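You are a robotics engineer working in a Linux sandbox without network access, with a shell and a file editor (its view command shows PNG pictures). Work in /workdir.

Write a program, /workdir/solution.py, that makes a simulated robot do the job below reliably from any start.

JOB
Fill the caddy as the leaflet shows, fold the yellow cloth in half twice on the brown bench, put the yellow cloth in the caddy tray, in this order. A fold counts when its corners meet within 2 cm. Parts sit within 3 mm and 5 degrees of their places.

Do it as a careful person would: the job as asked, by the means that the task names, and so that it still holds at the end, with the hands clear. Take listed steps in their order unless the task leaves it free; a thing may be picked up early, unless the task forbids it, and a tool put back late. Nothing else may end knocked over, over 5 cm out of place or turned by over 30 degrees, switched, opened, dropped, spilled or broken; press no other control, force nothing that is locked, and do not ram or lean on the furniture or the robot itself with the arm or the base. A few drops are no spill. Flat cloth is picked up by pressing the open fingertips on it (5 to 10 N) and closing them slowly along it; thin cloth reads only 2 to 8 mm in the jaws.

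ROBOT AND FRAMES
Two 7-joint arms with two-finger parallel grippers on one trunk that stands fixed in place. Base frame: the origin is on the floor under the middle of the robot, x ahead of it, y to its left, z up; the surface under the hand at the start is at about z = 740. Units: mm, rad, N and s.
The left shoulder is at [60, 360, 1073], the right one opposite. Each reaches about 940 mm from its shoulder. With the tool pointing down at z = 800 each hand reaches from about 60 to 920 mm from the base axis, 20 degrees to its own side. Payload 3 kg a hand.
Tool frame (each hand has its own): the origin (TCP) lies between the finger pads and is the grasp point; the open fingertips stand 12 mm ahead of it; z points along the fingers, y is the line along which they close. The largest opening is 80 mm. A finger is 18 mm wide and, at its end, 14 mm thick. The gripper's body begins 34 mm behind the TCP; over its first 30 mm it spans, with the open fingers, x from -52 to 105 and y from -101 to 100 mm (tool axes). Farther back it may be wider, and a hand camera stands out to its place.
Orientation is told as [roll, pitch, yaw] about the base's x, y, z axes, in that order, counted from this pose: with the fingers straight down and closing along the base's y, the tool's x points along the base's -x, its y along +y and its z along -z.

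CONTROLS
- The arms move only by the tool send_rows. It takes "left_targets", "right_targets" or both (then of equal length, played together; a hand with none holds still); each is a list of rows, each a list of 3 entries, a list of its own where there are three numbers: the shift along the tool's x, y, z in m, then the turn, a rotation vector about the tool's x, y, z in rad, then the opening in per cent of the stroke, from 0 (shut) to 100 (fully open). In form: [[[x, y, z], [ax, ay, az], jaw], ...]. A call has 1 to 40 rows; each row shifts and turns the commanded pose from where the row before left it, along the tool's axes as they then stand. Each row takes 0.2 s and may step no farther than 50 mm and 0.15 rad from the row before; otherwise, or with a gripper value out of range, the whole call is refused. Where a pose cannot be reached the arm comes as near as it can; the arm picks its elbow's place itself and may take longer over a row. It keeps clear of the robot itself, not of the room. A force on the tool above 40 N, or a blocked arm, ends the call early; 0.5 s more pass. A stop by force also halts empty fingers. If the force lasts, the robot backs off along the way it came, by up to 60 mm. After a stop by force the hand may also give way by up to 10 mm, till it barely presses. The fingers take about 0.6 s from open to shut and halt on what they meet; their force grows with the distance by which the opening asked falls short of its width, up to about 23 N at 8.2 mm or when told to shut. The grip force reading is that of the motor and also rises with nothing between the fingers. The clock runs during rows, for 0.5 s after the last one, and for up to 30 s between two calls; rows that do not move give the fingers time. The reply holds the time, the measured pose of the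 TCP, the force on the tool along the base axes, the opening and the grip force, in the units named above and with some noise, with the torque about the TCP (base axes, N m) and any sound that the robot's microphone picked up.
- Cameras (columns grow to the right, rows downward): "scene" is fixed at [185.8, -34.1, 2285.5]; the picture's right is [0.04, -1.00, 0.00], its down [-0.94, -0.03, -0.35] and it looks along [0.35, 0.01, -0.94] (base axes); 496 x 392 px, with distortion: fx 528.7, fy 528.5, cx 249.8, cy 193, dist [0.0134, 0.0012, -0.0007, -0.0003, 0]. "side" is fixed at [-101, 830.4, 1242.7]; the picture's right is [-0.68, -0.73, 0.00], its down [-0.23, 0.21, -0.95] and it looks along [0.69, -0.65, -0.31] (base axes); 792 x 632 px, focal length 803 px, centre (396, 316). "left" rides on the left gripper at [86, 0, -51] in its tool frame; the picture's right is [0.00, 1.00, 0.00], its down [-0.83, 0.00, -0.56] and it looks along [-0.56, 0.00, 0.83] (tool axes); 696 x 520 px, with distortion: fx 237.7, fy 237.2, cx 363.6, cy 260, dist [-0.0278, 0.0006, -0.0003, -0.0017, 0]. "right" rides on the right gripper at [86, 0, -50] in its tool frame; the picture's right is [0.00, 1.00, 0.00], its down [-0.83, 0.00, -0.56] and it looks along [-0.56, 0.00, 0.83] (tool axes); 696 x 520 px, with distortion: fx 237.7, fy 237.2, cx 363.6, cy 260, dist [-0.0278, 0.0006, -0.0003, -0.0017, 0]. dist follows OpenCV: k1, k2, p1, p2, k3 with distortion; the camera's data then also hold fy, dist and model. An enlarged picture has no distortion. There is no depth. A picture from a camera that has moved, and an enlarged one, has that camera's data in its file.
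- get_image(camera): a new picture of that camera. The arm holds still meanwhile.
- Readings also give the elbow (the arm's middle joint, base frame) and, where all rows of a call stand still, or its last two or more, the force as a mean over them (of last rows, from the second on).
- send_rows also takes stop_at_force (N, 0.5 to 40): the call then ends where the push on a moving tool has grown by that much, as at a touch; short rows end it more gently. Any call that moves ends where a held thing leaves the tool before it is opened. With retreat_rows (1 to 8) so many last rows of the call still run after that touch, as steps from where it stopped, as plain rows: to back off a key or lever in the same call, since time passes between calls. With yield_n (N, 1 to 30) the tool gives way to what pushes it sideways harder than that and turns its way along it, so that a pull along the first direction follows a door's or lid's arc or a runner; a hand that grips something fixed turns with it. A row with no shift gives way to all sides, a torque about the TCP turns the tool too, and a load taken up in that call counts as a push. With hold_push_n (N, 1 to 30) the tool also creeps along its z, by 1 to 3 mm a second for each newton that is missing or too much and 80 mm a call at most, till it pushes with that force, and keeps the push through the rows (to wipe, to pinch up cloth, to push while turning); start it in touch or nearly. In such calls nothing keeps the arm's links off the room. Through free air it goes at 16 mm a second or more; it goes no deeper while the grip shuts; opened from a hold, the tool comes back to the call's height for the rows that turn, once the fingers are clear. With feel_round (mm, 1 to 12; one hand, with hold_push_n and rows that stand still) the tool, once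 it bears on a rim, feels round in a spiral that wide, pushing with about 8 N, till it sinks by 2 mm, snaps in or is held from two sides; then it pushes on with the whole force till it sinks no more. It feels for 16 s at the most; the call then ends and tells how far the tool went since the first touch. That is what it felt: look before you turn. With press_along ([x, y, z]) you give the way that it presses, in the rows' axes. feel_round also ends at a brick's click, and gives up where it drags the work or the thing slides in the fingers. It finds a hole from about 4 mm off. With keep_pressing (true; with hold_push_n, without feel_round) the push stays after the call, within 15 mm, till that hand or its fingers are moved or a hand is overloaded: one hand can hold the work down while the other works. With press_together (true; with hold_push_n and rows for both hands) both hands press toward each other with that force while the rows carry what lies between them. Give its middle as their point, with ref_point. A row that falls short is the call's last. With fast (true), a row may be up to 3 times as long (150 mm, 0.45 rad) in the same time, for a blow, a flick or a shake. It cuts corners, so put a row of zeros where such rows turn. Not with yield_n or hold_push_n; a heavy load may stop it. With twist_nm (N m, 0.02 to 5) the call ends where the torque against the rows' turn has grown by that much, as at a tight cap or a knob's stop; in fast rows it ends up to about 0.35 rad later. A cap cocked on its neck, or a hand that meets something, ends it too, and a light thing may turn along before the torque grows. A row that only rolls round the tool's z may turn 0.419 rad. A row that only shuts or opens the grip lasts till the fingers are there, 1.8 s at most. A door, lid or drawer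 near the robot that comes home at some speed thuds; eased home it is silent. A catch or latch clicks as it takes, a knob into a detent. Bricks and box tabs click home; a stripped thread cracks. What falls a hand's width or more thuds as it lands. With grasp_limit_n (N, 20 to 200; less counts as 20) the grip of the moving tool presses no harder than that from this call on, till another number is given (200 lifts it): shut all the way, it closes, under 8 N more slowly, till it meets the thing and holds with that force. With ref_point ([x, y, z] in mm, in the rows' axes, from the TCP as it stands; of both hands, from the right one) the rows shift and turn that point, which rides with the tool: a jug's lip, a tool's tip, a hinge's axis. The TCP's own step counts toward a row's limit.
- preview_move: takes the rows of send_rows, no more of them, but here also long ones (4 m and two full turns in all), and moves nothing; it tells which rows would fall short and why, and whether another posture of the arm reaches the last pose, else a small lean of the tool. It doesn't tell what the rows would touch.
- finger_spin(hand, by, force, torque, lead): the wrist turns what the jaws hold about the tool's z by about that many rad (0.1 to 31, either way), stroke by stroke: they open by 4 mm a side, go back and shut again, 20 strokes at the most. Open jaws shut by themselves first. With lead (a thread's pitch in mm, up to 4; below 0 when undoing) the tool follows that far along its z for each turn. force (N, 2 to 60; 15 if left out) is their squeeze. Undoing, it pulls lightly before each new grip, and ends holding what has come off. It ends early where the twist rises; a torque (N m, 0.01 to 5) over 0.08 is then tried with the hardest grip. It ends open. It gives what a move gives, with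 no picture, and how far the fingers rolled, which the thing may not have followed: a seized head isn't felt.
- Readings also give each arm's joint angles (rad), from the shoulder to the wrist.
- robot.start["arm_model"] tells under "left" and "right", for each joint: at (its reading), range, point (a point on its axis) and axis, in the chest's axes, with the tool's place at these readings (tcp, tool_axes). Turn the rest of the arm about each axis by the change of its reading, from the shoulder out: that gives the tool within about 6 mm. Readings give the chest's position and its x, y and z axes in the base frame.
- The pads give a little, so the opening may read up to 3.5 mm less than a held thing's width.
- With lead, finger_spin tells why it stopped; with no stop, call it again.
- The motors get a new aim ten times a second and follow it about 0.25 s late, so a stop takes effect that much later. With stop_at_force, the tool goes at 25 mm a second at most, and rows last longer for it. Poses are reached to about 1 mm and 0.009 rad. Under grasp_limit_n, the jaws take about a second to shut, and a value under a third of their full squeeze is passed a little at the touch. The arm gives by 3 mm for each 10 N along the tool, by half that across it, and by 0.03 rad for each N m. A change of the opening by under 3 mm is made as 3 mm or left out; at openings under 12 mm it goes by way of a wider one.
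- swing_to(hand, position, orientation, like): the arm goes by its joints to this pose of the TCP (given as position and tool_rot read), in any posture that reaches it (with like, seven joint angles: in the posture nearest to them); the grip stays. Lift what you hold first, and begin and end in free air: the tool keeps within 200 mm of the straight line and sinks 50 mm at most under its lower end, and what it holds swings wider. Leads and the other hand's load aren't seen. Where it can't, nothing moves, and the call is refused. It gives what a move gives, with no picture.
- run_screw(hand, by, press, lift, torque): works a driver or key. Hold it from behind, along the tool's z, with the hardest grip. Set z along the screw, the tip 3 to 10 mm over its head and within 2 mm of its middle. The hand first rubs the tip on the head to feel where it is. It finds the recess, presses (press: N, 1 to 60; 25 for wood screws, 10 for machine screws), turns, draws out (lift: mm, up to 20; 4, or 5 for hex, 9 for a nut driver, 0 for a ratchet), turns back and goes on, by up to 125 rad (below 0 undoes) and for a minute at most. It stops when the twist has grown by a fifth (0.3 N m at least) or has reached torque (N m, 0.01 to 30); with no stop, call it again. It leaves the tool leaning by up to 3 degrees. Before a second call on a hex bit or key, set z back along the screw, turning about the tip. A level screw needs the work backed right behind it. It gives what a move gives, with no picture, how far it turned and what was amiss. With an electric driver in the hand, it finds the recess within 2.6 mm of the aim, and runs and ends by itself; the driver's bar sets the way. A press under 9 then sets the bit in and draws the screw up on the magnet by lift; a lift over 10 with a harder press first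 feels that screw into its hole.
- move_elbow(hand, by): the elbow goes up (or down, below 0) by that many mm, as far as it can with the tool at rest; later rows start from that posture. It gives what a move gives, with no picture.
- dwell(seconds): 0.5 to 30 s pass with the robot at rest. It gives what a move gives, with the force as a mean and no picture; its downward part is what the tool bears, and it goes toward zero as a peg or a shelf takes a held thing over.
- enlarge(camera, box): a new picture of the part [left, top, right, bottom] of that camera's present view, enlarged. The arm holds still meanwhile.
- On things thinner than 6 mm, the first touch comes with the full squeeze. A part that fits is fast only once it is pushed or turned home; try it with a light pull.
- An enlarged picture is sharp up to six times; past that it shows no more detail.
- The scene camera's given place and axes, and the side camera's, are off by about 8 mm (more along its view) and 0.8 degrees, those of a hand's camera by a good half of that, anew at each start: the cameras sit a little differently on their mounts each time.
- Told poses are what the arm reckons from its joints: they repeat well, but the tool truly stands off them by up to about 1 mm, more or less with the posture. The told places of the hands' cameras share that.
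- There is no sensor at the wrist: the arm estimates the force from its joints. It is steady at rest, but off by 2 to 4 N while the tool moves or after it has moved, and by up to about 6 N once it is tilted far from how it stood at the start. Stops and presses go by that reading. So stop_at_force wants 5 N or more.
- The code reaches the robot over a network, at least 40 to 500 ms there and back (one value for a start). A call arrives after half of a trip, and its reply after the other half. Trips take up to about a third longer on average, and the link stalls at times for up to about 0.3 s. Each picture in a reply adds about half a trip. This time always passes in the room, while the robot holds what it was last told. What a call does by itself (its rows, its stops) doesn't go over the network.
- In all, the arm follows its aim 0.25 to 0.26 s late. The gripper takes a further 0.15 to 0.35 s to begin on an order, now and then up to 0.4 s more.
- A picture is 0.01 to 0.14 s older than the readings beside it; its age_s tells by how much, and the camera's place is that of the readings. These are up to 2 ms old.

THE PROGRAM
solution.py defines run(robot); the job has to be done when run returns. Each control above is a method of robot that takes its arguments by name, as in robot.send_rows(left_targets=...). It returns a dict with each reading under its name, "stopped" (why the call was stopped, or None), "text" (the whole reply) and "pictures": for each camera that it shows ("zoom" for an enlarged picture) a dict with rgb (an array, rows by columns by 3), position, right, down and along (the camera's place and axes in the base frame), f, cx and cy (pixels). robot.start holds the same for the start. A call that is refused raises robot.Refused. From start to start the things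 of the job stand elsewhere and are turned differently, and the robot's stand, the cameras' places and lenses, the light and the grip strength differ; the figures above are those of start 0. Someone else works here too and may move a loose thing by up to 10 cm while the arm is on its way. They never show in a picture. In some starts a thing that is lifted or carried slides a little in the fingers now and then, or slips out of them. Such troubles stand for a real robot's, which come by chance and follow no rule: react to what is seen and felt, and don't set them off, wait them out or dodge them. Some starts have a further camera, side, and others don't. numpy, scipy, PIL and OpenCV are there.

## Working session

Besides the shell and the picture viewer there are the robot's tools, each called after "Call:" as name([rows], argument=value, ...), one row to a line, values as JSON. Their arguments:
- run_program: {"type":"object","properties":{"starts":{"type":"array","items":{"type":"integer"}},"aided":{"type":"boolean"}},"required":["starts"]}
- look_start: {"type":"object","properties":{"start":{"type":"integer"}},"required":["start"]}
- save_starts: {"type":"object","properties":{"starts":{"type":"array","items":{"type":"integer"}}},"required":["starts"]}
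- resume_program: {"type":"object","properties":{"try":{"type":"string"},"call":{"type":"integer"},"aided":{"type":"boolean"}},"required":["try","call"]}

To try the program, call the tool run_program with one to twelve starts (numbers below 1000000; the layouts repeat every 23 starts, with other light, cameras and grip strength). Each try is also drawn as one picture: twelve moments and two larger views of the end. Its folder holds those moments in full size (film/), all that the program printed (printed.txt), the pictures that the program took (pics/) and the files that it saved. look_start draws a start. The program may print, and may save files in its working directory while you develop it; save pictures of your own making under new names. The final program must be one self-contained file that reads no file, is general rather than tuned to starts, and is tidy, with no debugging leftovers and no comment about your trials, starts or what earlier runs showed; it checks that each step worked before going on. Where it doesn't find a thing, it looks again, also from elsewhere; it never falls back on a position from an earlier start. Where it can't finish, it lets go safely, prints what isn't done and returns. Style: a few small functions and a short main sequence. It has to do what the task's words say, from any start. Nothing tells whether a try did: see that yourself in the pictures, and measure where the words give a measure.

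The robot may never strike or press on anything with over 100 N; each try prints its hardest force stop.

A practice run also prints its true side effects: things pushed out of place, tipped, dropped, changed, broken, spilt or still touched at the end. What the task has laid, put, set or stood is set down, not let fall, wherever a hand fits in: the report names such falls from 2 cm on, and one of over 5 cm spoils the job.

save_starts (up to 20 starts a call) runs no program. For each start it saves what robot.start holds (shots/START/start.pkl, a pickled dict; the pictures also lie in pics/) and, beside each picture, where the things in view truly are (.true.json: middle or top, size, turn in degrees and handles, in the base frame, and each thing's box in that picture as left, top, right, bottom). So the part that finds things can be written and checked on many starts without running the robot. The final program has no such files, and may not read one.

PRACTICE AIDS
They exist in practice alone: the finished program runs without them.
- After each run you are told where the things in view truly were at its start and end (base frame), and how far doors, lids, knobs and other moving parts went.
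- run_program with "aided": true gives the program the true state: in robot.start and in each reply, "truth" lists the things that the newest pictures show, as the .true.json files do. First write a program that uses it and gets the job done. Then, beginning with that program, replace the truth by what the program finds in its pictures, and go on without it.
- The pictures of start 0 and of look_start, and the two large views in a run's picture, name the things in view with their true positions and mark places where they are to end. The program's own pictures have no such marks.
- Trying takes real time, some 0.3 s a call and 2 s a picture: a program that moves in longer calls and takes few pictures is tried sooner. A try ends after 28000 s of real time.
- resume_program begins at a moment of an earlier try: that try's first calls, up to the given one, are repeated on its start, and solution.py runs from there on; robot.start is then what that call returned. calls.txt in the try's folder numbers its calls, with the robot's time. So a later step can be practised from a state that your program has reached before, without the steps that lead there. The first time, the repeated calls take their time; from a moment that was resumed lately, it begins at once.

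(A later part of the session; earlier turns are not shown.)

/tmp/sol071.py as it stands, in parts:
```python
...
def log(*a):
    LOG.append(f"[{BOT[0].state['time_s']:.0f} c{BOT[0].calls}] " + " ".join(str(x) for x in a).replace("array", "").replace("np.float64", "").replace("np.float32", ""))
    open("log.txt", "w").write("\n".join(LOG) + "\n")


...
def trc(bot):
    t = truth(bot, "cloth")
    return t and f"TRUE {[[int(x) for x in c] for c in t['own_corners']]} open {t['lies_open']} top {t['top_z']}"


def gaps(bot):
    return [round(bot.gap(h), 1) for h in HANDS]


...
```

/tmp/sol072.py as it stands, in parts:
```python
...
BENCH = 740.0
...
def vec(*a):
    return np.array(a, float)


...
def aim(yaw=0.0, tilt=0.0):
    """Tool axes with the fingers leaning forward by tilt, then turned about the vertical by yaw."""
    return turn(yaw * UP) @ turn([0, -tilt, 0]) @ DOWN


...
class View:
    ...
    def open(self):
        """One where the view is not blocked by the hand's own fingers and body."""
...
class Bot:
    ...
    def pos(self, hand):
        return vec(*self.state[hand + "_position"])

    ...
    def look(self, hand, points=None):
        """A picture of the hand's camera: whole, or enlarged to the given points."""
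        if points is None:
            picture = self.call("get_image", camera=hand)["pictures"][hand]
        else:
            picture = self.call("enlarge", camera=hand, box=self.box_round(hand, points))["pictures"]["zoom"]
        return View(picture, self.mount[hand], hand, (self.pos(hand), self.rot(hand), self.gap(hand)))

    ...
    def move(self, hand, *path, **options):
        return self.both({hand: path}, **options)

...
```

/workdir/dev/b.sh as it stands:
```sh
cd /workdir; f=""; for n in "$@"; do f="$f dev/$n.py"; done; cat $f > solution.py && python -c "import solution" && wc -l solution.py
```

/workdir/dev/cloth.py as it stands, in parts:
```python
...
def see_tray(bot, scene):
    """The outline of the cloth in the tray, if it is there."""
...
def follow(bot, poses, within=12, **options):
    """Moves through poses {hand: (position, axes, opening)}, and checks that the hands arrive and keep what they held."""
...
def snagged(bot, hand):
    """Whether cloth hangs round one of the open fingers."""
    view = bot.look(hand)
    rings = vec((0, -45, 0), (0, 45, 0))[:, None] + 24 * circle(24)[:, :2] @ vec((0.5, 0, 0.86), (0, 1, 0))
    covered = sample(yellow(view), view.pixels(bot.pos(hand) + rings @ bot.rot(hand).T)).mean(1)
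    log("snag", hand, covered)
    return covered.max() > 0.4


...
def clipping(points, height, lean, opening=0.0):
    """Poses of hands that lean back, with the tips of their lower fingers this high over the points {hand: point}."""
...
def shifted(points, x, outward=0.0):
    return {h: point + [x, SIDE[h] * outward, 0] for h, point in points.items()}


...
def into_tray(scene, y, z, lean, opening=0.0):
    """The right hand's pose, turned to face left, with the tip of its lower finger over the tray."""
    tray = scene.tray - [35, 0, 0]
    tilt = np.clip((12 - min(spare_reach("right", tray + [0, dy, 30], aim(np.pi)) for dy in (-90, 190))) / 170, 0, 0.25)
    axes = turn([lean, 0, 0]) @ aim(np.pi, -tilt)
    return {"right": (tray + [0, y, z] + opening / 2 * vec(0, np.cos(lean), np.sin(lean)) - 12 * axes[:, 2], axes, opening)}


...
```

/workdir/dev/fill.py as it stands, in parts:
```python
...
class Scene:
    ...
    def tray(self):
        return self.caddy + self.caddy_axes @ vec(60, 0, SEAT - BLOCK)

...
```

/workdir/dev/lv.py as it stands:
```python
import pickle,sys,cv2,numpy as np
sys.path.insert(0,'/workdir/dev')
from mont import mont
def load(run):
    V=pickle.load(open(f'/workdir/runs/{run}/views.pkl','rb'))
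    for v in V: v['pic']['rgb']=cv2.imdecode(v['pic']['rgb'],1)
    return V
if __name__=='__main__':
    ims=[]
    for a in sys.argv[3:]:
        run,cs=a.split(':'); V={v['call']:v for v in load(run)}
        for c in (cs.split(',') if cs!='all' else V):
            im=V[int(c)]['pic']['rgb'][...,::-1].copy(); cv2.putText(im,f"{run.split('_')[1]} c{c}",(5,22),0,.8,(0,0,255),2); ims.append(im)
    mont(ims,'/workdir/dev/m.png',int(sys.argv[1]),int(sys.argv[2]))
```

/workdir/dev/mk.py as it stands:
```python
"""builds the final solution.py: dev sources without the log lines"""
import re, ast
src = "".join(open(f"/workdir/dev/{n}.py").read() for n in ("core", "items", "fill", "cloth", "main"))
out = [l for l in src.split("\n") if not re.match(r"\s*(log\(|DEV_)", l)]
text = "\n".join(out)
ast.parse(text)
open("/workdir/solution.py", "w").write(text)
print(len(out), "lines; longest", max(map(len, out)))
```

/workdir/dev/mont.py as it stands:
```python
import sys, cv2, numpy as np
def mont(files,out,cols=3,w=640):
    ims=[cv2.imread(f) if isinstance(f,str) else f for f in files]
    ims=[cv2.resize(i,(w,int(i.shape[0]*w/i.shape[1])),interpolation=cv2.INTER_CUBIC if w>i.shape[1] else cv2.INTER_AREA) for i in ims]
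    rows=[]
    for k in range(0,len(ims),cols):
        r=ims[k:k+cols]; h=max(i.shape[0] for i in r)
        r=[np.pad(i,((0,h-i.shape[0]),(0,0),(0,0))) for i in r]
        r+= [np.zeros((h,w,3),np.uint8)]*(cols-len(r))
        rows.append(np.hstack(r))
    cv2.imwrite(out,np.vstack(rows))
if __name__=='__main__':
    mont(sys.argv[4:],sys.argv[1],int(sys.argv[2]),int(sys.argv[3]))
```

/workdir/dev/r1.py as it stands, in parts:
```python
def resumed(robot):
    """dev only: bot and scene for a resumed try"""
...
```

View /workdir/dev/m.png

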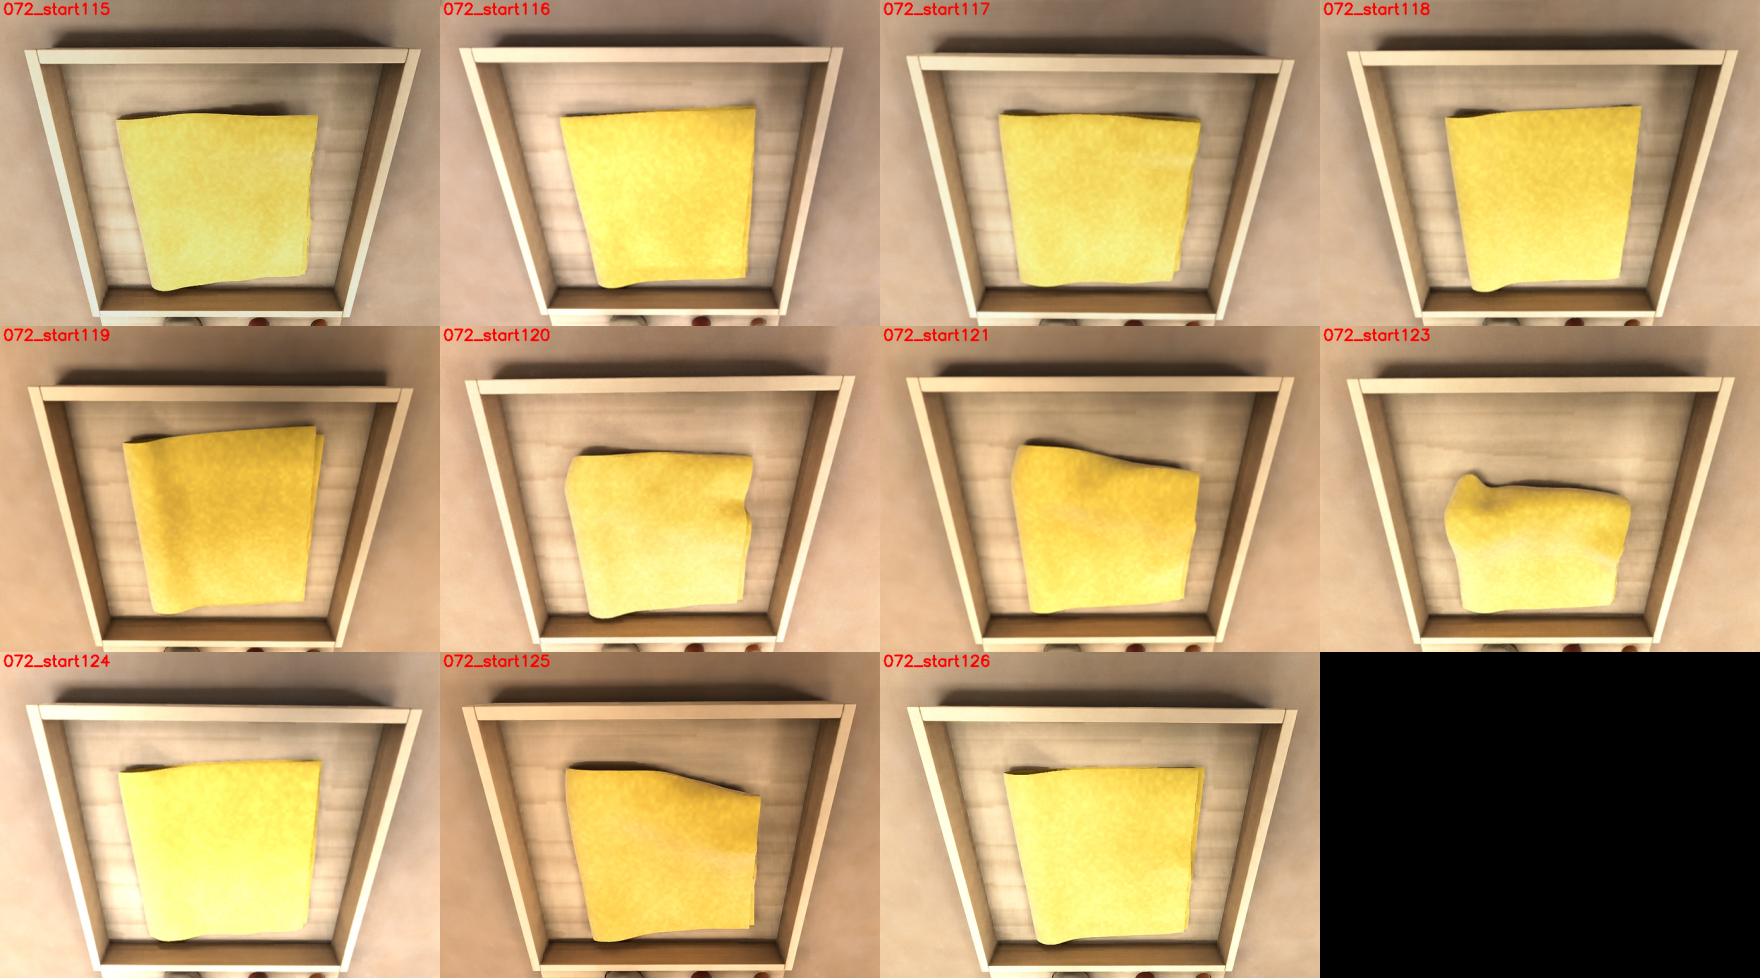

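```bash
cd /workdir; sed -i 's/return covered.max() > 0.4/return covered.max() > 0.22/' dev/cloth.py; for s in 120 121 123 125; do wc -l runs/072_start$s/calls.txt; done; tail -32 runs/072_start120/calls.txt | cut -c1-150; tail -30 runs/072_start123/calls.txt | cut -c1-150; ls dev/r*.py; grep -l "stow" dev/c*.py
```

```text
455 runs/072_start120/calls.txt
398 runs/072_start121/calls.txt
825 runs/072_start123/calls.txt
362 runs/072_start125/calls.txt
424 942.1 s enlarge
425 944.6 s send_rows
426 945.0 s enlarge
427 947.5 s send_rows
428 947.9 s get_image
429 950.1 s send_rows
430 954.8 s send_rows
431 956.3 s send_rows
432 958.5 s send_rows
433 958.9 s get_image
434 959.5 s enlarge
435 964.3 s send_rows
436 968.8 s swing_to
437 969.1 s get_image
438 969.7 s preview_move
439 971.8 s send_rows
440 973.6 s send_rows
441 975.3 s send_rows
442 977.8 s send_rows
443 985.9 s send_rows
444 993.0 s send_rows
445 994.7 s send_rows
446 999.3 s send_rows
447 1001.4 s send_rows
448 1001.7 s enlarge
449 1005.2 s send_rows
450 1005.5 s enlarge
451 1007.5 s send_rows
452 1008.6 s send_rows
453 1009.7 s send_rows
454 1013.8 s send_rows
455 1018.5 s swing_to
796 1655.2 s enlarge
797 1657.2 s send_rows
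798 1657.3 s get_image
799 1659.1 s send_rows
800 1663.4 s send_rows
801 1664.7 s send_rows
802 1666.7 s send_rows
803 1666.7 s get_image
804 1666.9 s enlarge
805 1670.5 s send_rows
806 1673.8 s swing_to
807 1673.8 s get_image
808 1673.9 s preview_move
809 1675.7 s send_rows
810 1677.2 s send_rows
811 1678.6 s send_rows
812 1680.7 s send_rows
813 1688.5 s send_rows
814 1695.2 s send_rows
815 1696.6 s send_rows
816 1701.0 s send_rows
817 1703.0 s send_rows
818 1703.0 s enlarge
819 1706.1 s send_rows
820 1706.1 s enlarge
821 1706.9 s send_rows
822 1707.7 s send_rows
823 1708.4 s send_rows
824 1712.2 s send_rows
825 1716.6 s swing_to
dev/r1.py
dev/c10.py
dev/c14.py
dev/c15.py
dev/c16.py
dev/c17.py
dev/c18.py
dev/c19.py
dev/c6.py
dev/c7.py
dev/cloth.py
dev/cloth_035.py
dev/cloth_051.py
dev/cloth_059.py
dev/cloth_060.py
dev/cloth_063.py
dev/cloth_067.py
dev/cloth_069.py
dev/cloth_071.py
dev/cloth_075.py
```

```bash
cd /workdir; cat > dev/c22.py <<'E'


WAY = (0, 190, 150, 0.1), (0, 130, 115, 0.15), (0, 70, 78, 0.2), (0, -5, 36, 0.25), (0, -50, 17, 0.25), (0, -50, 17, 0.25)


def run(robot):
    bot, scene = resumed(robot)
    point, lean = {"right": vec(scene.front - 3, bot.pos("right")[1], BENCH)}, 0.8
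    def shots(tag):
        bot.look("left", scene.tray + [0, 60, 60] + np.array(list(product((-130, 130), (-130, 130), (-60, 150)))))
        log(tag, gaps(bot), bot.pos("right"), trc(bot))
    def pose(x, y, z, lean, opening=0.0):
        (p, a, o), = into_tray(scene, y, z, lean, opening).values()
        return {"right": (p + [x, 0, 0], a, o)}
    follow(bot, [clipping(point, 40, lean), clipping(shifted(point, 40), 210, 0.1)] + [pose(WAY[0][0], 190, 205, 0.1)] * 4, step=18, spin=0.11)
    bot.move("left", (vec(800, scene.tray[1] + 480, 900), aim(-np.pi / 2, 0.55), 80))
    shots("hang")
    for place in WAY:
        follow(bot, [pose(*place)], step=12)
        shots("way")
    follow(bot, [into_tray(scene, -50, 17, 0.25, 22)] * 4)
    follow(bot, [into_tray(scene, *place, 22) for place in ((-74, 30, 0.25), (-85, 60, 0.25), (-85, 180, 0.1))], step=10)
    shots("off")
    see_tray(bot, scene)
E
sh dev/b.sh core items fill cloth r1 m2 c22 dbg
```

```text
2047 solution.py
```

Call:
resume_program(try="072_start120", call=442, aided=true)

```text
start 120: the program ran to its end; ended at 1022 s after 23 calls; force stops 0; side effects: none; picture: runs/078_start120/film.png
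truly, at the start (base frame, mm): door oil bottle middle [827.0, 321.0, 790.0], turned 24.0 degrees; round wax brush middle [752.0, 149.0, 800.0], turned -89.0 degrees; touch-up pen middle [706.0, 103.0, 796.0], turned -119.0 degrees; small wax tin middle [887.0, 171.0, 761.0], turned 95.0 degrees; filler stick middle [674.0, -3.0, 779.0], turned 170.0 degrees; lock graphite puffer middle [660.0, 357.0, 788.0], turned -116.0 degrees; yellow cloth middle [824.0, -109.0, 764.0], its own corners [[766.0, -104.0, 743.0], [788.0, -231.0, 741.0], [801.0, -137.0, 808.0], [848.0, 11.0, 741.0]], 21% lying open; brown bench top [871.0, -150.0, 740.0], turned -90.0 degrees; caddy tray top [790.0, -470.0, 748.0], turned -90.0 degrees; plywood caddy middle [730.0, -470.0, 762.0], turned -90.0 degrees
truly, at the end (base frame, mm): door oil bottle middle [654.0, -430.0, 798.0], turned -43.0 degrees; round wax brush middle [655.0, -511.0, 808.0], turned 139.0 degrees; touch-up pen middle [655.0, -573.0, 804.0], turned -74.0 degrees; small wax tin middle [595.0, -385.0, 769.0], turned 22.0 degrees; filler stick middle [592.0, -475.0, 787.0], turned 137.0 degrees; lock graphite puffer middle [592.0, -556.0, 796.0], turned -147.0 degrees; yellow cloth middle [771.0, -476.0, 756.0], its own corners [[711.0, -557.0, 752.0], [711.0, -557.0, 751.0], [712.0, -554.0, 749.0], [708.0, -551.0, 755.0]], 25% lying open; brown bench top [871.0, -150.0, 740.0], turned -90.0 degrees; caddy tray top [790.0, -470.0, 748.0], turned -90.0 degrees; plywood caddy middle [730.0, -470.0, 762.0], turned -90.0 degrees
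```

```bash
cd /workdir; cat runs/078_start120/log.txt | cut -c1-220; python dev/lv.py 4 460 078_start120:all
```

```text
[991 c5] hang [80.1, 4.2] [ 756.  -281.2  960.9] TRUE [[716, -273, 977], [711, -276, 968], [711, -277, 961], [716, -270, 973]] open 0.1 top 977.0
[993 c7] way [80.1, 4.2] [ 755.6 -280.5  910.4] TRUE [[715, -272, 925], [711, -276, 916], [711, -276, 910], [715, -270, 922]] open 0.1 top 925.0
[996 c9] way [80.1, 4.4] [ 755.1 -342.   875. ] TRUE [[715, -334, 890], [711, -337, 881], [711, -337, 875], [715, -331, 887]] open 0.15 top 890.0
[999 c11] way [80.1, 4.4] [ 755.7 -402.   837.4] TRUE [[715, -397, 853], [710, -401, 843], [710, -405, 837], [718, -390, 850]] open 0.19 top 853.0
[1002 c13] way [80.1, 4.4] [ 754.5 -478.7  795.4] TRUE [[714, -473, 812], [709, -477, 802], [709, -478, 796], [716, -467, 810]] open 0.22 top 812.0
[1004 c15] way [80.1, 4.4] [ 755.4 -522.5  780. ] TRUE [[715, -517, 797], [709, -524, 786], [710, -529, 779], [716, -513, 794]] open 0.23 top 797.0
[1006 c17] way [80.1, 4.6] [ 756.1 -523.   779. ] TRUE [[716, -516, 796], [710, -524, 786], [711, -530, 778], [717, -513, 794]] open 0.23 top 796.0
[1013 c20] off [80.1, 21.6] [ 754.8 -544.4  941.1] TRUE [[711, -557, 752], [711, -557, 751], [712, -554, 749], [708, -551, 755]] open 0.25 top 777.0
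[1021 c23] TRAY 0.24 [100.64  85.  ] HALF 5 MISS 7 [[711, -557, 752], [711, -557, 751], [712, -554, 749], [708, -551, 755]]
[1021 c23] real 152
```

View /workdir/dev/m.png

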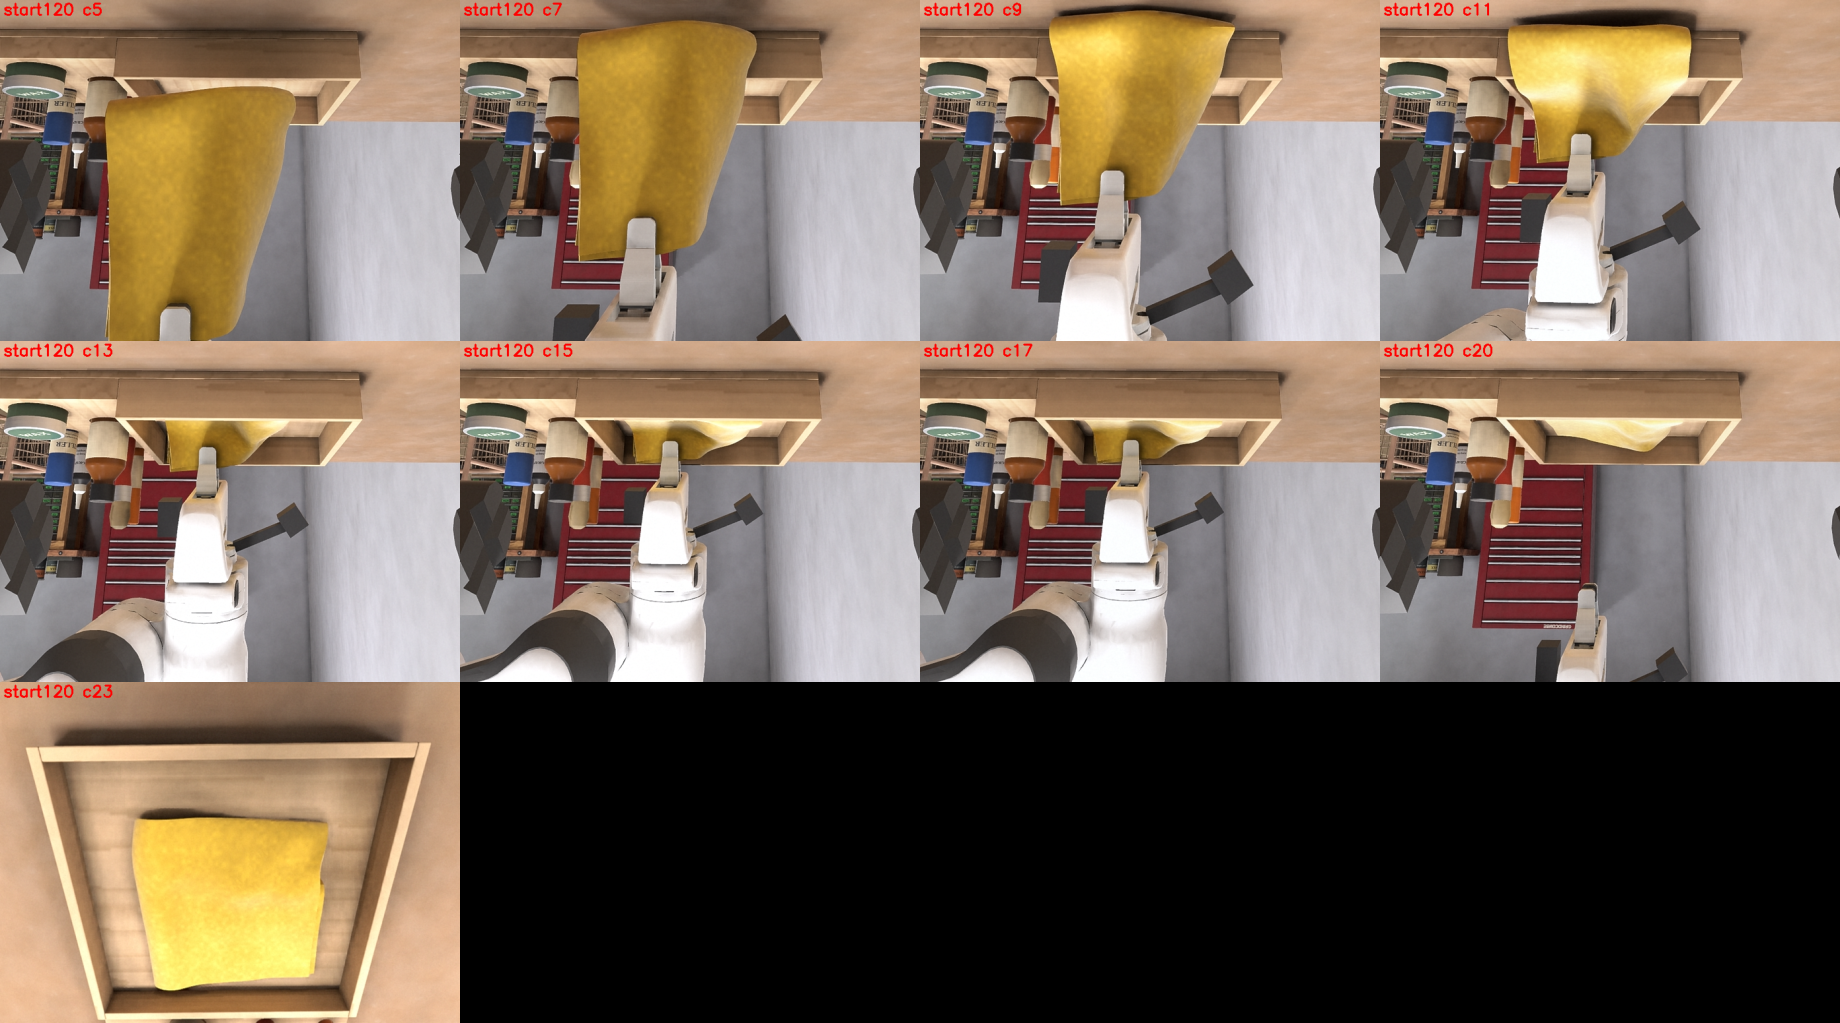

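```bash
cd /workdir; python - <<'E'
s=open('dev/c22.py').read()
a=s.index('WAY ='); b=s.index('\n',a)
s=s[:a]+'WAY = (48, 190, 150, 0.1), (48, 130, 115, 0.15), (42, 70, 78, 0.2), (30, -5, 36, 0.25), (12, -45, 17, 0.25), (0, -50, 17, 0.25), (0, -50, 17, 0.25)'+s[b:]
s=s.replace('''    bot.move("left", (vec(800, scene.tray[1] + 480, 900), aim(-np.pi / 2, 0.55), 80))
    shots("hang")
    for place in WAY:
        follow(bot, [pose(*place)], step=12)
        shots("way")
''','''    follow(bot, [pose(*place) for place in WAY], step=12)
''').replace('    shots("off")\n','').replace("    see_tray(bot, scene)\n","    see_tray(bot, scene)\n    log(trc(bot))\n")
open('dev/c22.py','w').write(s)
E
sh dev/b.sh core items fill cloth r1 m2 c22 dbg
```

```text
2043 solution.py
```

Call:
resume_program(try="072_start120", call=442, aided=true)

```text
start 120: the program ran to its end; ended at 1004 s after 8 calls; force stops 0; side effects: none; picture: runs/079_start120/film.png
truly, at the start (base frame, mm): door oil bottle middle [827.0, 321.0, 790.0], turned 24.0 degrees; round wax brush middle [752.0, 149.0, 800.0], turned -89.0 degrees; touch-up pen middle [706.0, 103.0, 796.0], turned -119.0 degrees; small wax tin middle [887.0, 171.0, 761.0], turned 95.0 degrees; filler stick middle [674.0, -3.0, 779.0], turned 170.0 degrees; lock graphite puffer middle [660.0, 357.0, 788.0], turned -116.0 degrees; yellow cloth middle [824.0, -109.0, 764.0], its own corners [[766.0, -104.0, 743.0], [788.0, -231.0, 741.0], [801.0, -137.0, 808.0], [848.0, 11.0, 741.0]], 21% lying open; brown bench top [871.0, -150.0, 740.0], turned -90.0 degrees; caddy tray top [790.0, -470.0, 748.0], turned -90.0 degrees; plywood caddy middle [730.0, -470.0, 762.0], turned -90.0 degrees
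truly, at the end (base frame, mm): door oil bottle middle [654.0, -430.0, 798.0], turned -43.0 degrees; round wax brush middle [655.0, -511.0, 808.0], turned 139.0 degrees; touch-up pen middle [655.0, -573.0, 804.0], turned -74.0 degrees; small wax tin middle [595.0, -385.0, 769.0], turned 22.0 degrees; filler stick middle [592.0, -475.0, 787.0], turned 137.0 degrees; lock graphite puffer middle [592.0, -556.0, 796.0], turned -147.0 degrees; yellow cloth middle [779.0, -477.0, 755.0], its own corners [[709.0, -554.0, 752.0], [710.0, -554.0, 750.0], [713.0, -551.0, 749.0], [707.0, -547.0, 754.0]], 25% lying open; brown bench top [871.0, -150.0, 740.0], turned -90.0 degrees; caddy tray top [790.0, -470.0, 748.0], turned -90.0 degrees; plywood caddy middle [730.0, -470.0, 762.0], turned -90.0 degrees
```

```bash
cd /workdir; cat runs/079_start120/log.txt | cut -c1-220; python dev/lv.py 1 560 079_start120:all
```

```text
[1003 c8] TRAY 0.243 [88.95 87.  ] HALF 7 MISS 8 [[709, -554, 752], [710, -554, 750], [713, -551, 749], [707, -547, 754]]
[1003 c8] TRUE [[709, -554, 752], [710, -554, 750], [713, -551, 749], [707, -547, 754]] open 0.25 top 775.0
[1003 c8] real 113
```

View /workdir/dev/m.png

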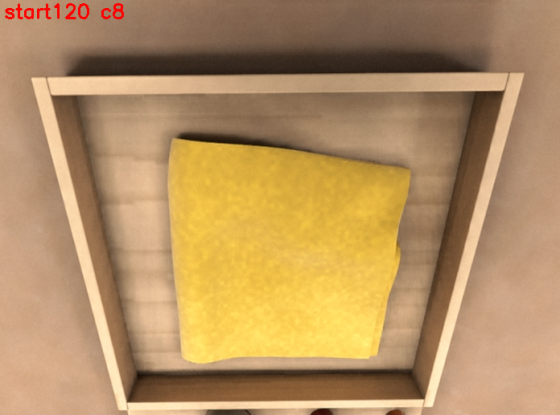

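```bash
cd /workdir; python - <<'E'
s=open('dev/c22.py').read()
a=s.index('WAY ='); b=s.index('\n',a)
s=s[:a]+'WAY = (34, 190, 150, 0.1), (34, 130, 115, 0.15), (34, 70, 78, 0.2), (34, -5, 36, 0.25), (34, -42, 17, 0.25), (0, -50, 17, 0.25), (0, -50, 17, 0.25)'+s[b:]
open('dev/c22.py','w').write(s)
E
sh dev/b.sh core items fill cloth r1 m2 c22 dbg
```

```text
2043 solution.py
```

Call:
resume_program(try="072_start120", call=442, aided=true)

```text
start 120: the program ran to its end; ended at 1004 s after 8 calls; force stops 0; side effects: none; picture: runs/080_start120/film.png
truly, at the start (base frame, mm): door oil bottle middle [827.0, 321.0, 790.0], turned 24.0 degrees; round wax brush middle [752.0, 149.0, 800.0], turned -89.0 degrees; touch-up pen middle [706.0, 103.0, 796.0], turned -119.0 degrees; small wax tin middle [887.0, 171.0, 761.0], turned 95.0 degrees; filler stick middle [674.0, -3.0, 779.0], turned 170.0 degrees; lock graphite puffer middle [660.0, 357.0, 788.0], turned -116.0 degrees; yellow cloth middle [824.0, -109.0, 764.0], its own corners [[766.0, -104.0, 743.0], [788.0, -231.0, 741.0], [801.0, -137.0, 808.0], [848.0, 11.0, 741.0]], 21% lying open; brown bench top [871.0, -150.0, 740.0], turned -90.0 degrees; caddy tray top [790.0, -470.0, 748.0], turned -90.0 degrees; plywood caddy middle [730.0, -470.0, 762.0], turned -90.0 degrees
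truly, at the end (base frame, mm): door oil bottle middle [654.0, -430.0, 798.0], turned -43.0 degrees; round wax brush middle [655.0, -511.0, 808.0], turned 139.0 degrees; touch-up pen middle [655.0, -573.0, 804.0], turned -74.0 degrees; small wax tin middle [595.0, -385.0, 769.0], turned 22.0 degrees; filler stick middle [592.0, -475.0, 787.0], turned 137.0 degrees; lock graphite puffer middle [592.0, -556.0, 796.0], turned -147.0 degrees; yellow cloth middle [783.0, -481.0, 756.0], its own corners [[710.0, -555.0, 752.0], [712.0, -554.0, 750.0], [717.0, -554.0, 749.0], [708.0, -547.0, 754.0]], 26% lying open; brown bench top [871.0, -150.0, 740.0], turned -90.0 degrees; caddy tray top [790.0, -470.0, 748.0], turned -90.0 degrees; plywood caddy middle [730.0, -470.0, 762.0], turned -90.0 degrees
```

```bash
cd /workdir; cat runs/080_start120/log.txt | cut -c1-220; python dev/lv.py 1 560 080_start120:all
```

```text
[1003 c8] TRAY 0.242 [84. 90.] HALF 8 MISS 11 [[710, -555, 752], [712, -554, 750], [717, -554, 749], [708, -547, 754]]
[1003 c8] TRUE [[710, -555, 752], [712, -554, 750], [717, -554, 749], [708, -547, 754]] open 0.26 top 775.0
[1003 c8] real 105
```

View /workdir/dev/m.png

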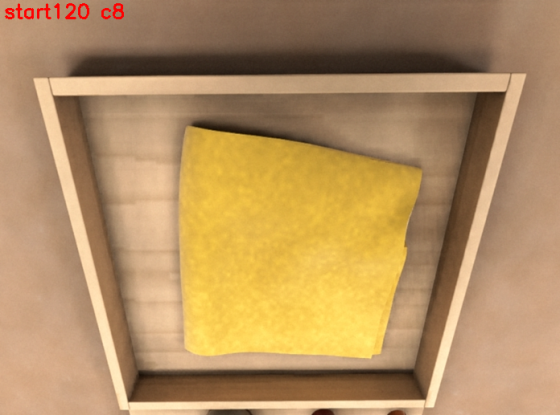

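```bash
cd /workdir; python dev/mk.py; python dev/chk.py; cp solution.py dev/solution_081.py; diff dev/solution_072.py solution.py
```

```text
1897 lines; longest 159
undefined set()
unused set()
740a741
>     """One where the view shows the cloth's colour, or the pale yellow that glare makes of it."""
742c743,744
<     return ((blue + 0.5 * red < -0.14) & (-0.22 < red) & (red < 0.03 - 0.12 * blue)).astype(np.float32)
---
>     glaring = (view.soft[..., :2].min(-1) > 241) & (blue < 0.05)
>     return (glaring | (blue + 0.5 * red < -0.14) & (-0.22 < red) & (red < 0.03 - 0.12 * blue)).astype(np.float32)
1296a1299
>         self.steady = False
1465,1469d1467
< def come_off(bot, hands):
<     """Lifts the hands off the cloth and opens them wide, so that no bunch of it stays between the fingers."""
<     bot.both({h: [(bot.pos(h) + z * UP, None, opening) for z, opening in ((22, None), (60, 80), (60, 80), (125, 80))] for h in hands}, step=22)
< 
< 
1482a1481,1498
> def snagged(bot, hand):
>     """Whether cloth hangs round one of the open fingers."""
>     view = bot.look(hand)
>     rings = vec((0, -45, 0), (0, 45, 0))[:, None] + 24 * circle(24)[:, :2] @ vec((0.5, 0, 0.86), (0, 1, 0))
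>     covered = sample(yellow(view), view.pixels(bot.pos(hand) + rings @ bot.rot(hand).T)).mean(1)
>     return covered.max() > 0.22
> 
> 
> def come_off(bot, scene, hands):
>     """Lifts the hands off the cloth and opens them wide; if one has snagged it, they twist about over the bench till it is free."""
>     bot.both({h: [(bot.pos(h) + z * UP, None, opening) for z, opening in ((22, None), (60, 80), (60, 80), (125, 80))] for h in hands}, step=22)
>     for height in (190, 230, 270, 310):
>         if not any(snagged(bot, h) for h in hands):
>             break
>         bot.both({h: [(scene.lane(180, 340) + [0, 170 * SIDE[h], height], cloth_axes(h, SIDE[h] * closing, 0, lean), None)
>                       for closing, lean in ((0, -0.4), (0.8, 0), (1.7, 0.3), (1.5, 0), (1.5, 0))] for h in hands}, step=30)
> 
> 
1492c1508,1509
<     if not cloth.still_in(bot.look(hand)):
---
>     """Stops the step if the cloth no longer lies as it was seen, unless two looks from above have just agreed on that."""
>     if not cloth.steady and not cloth.still_in(bot.look(hand)):
1508c1525
<         come_off(bot, hands)
---
>         come_off(bot, scene, hands)
1588c1605
<     come_off(bot, HANDS)
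---
>     come_off(bot, scene, HANDS)
1599c1616
<     come_off(bot, [hand])
---
>     come_off(bot, scene, [hand])
1672c1689,1691
<     """Slides the cloth till its near edge overhangs the bench's front; returns where it then lies."""
---
>     """Slides the cloth till its near edge overhangs the bench's front; returns where it then lies.
> 
>     A single layer that already hangs over is drawn back instead, as its droop hides how far."""
1678c1697,1698
<     ends = (near.mean(0) + 42 * ahead(heading), heading), (scene.lane(42 - overhang_for(cloth)), 0)
---
>     overhang = overhang_for(cloth) if cloth.rim[:, 0].min() > scene.front - 9 else -25
>     ends = (near.mean(0) + 42 * ahead(heading), heading), (scene.lane(42 - overhang), 0)
1687c1707
<     least = 10 if is_doubled(cloth) else -3
---
>     least = 10 if is_doubled(cloth) else 6
1831c1851
<     folds, tries, near, held, best, doubt, in_tray = None, 0, scene.cloth, {}, 0, 0, False
---
>     folds, tries, near, held, best, doubt, in_tray, last = None, 0, scene.cloth, {}, 0, 0, False, np.zeros(3)
1833a1854
>         cloth.steady, last = norm(cloth.middle - last) < 1.5, cloth.middle
```

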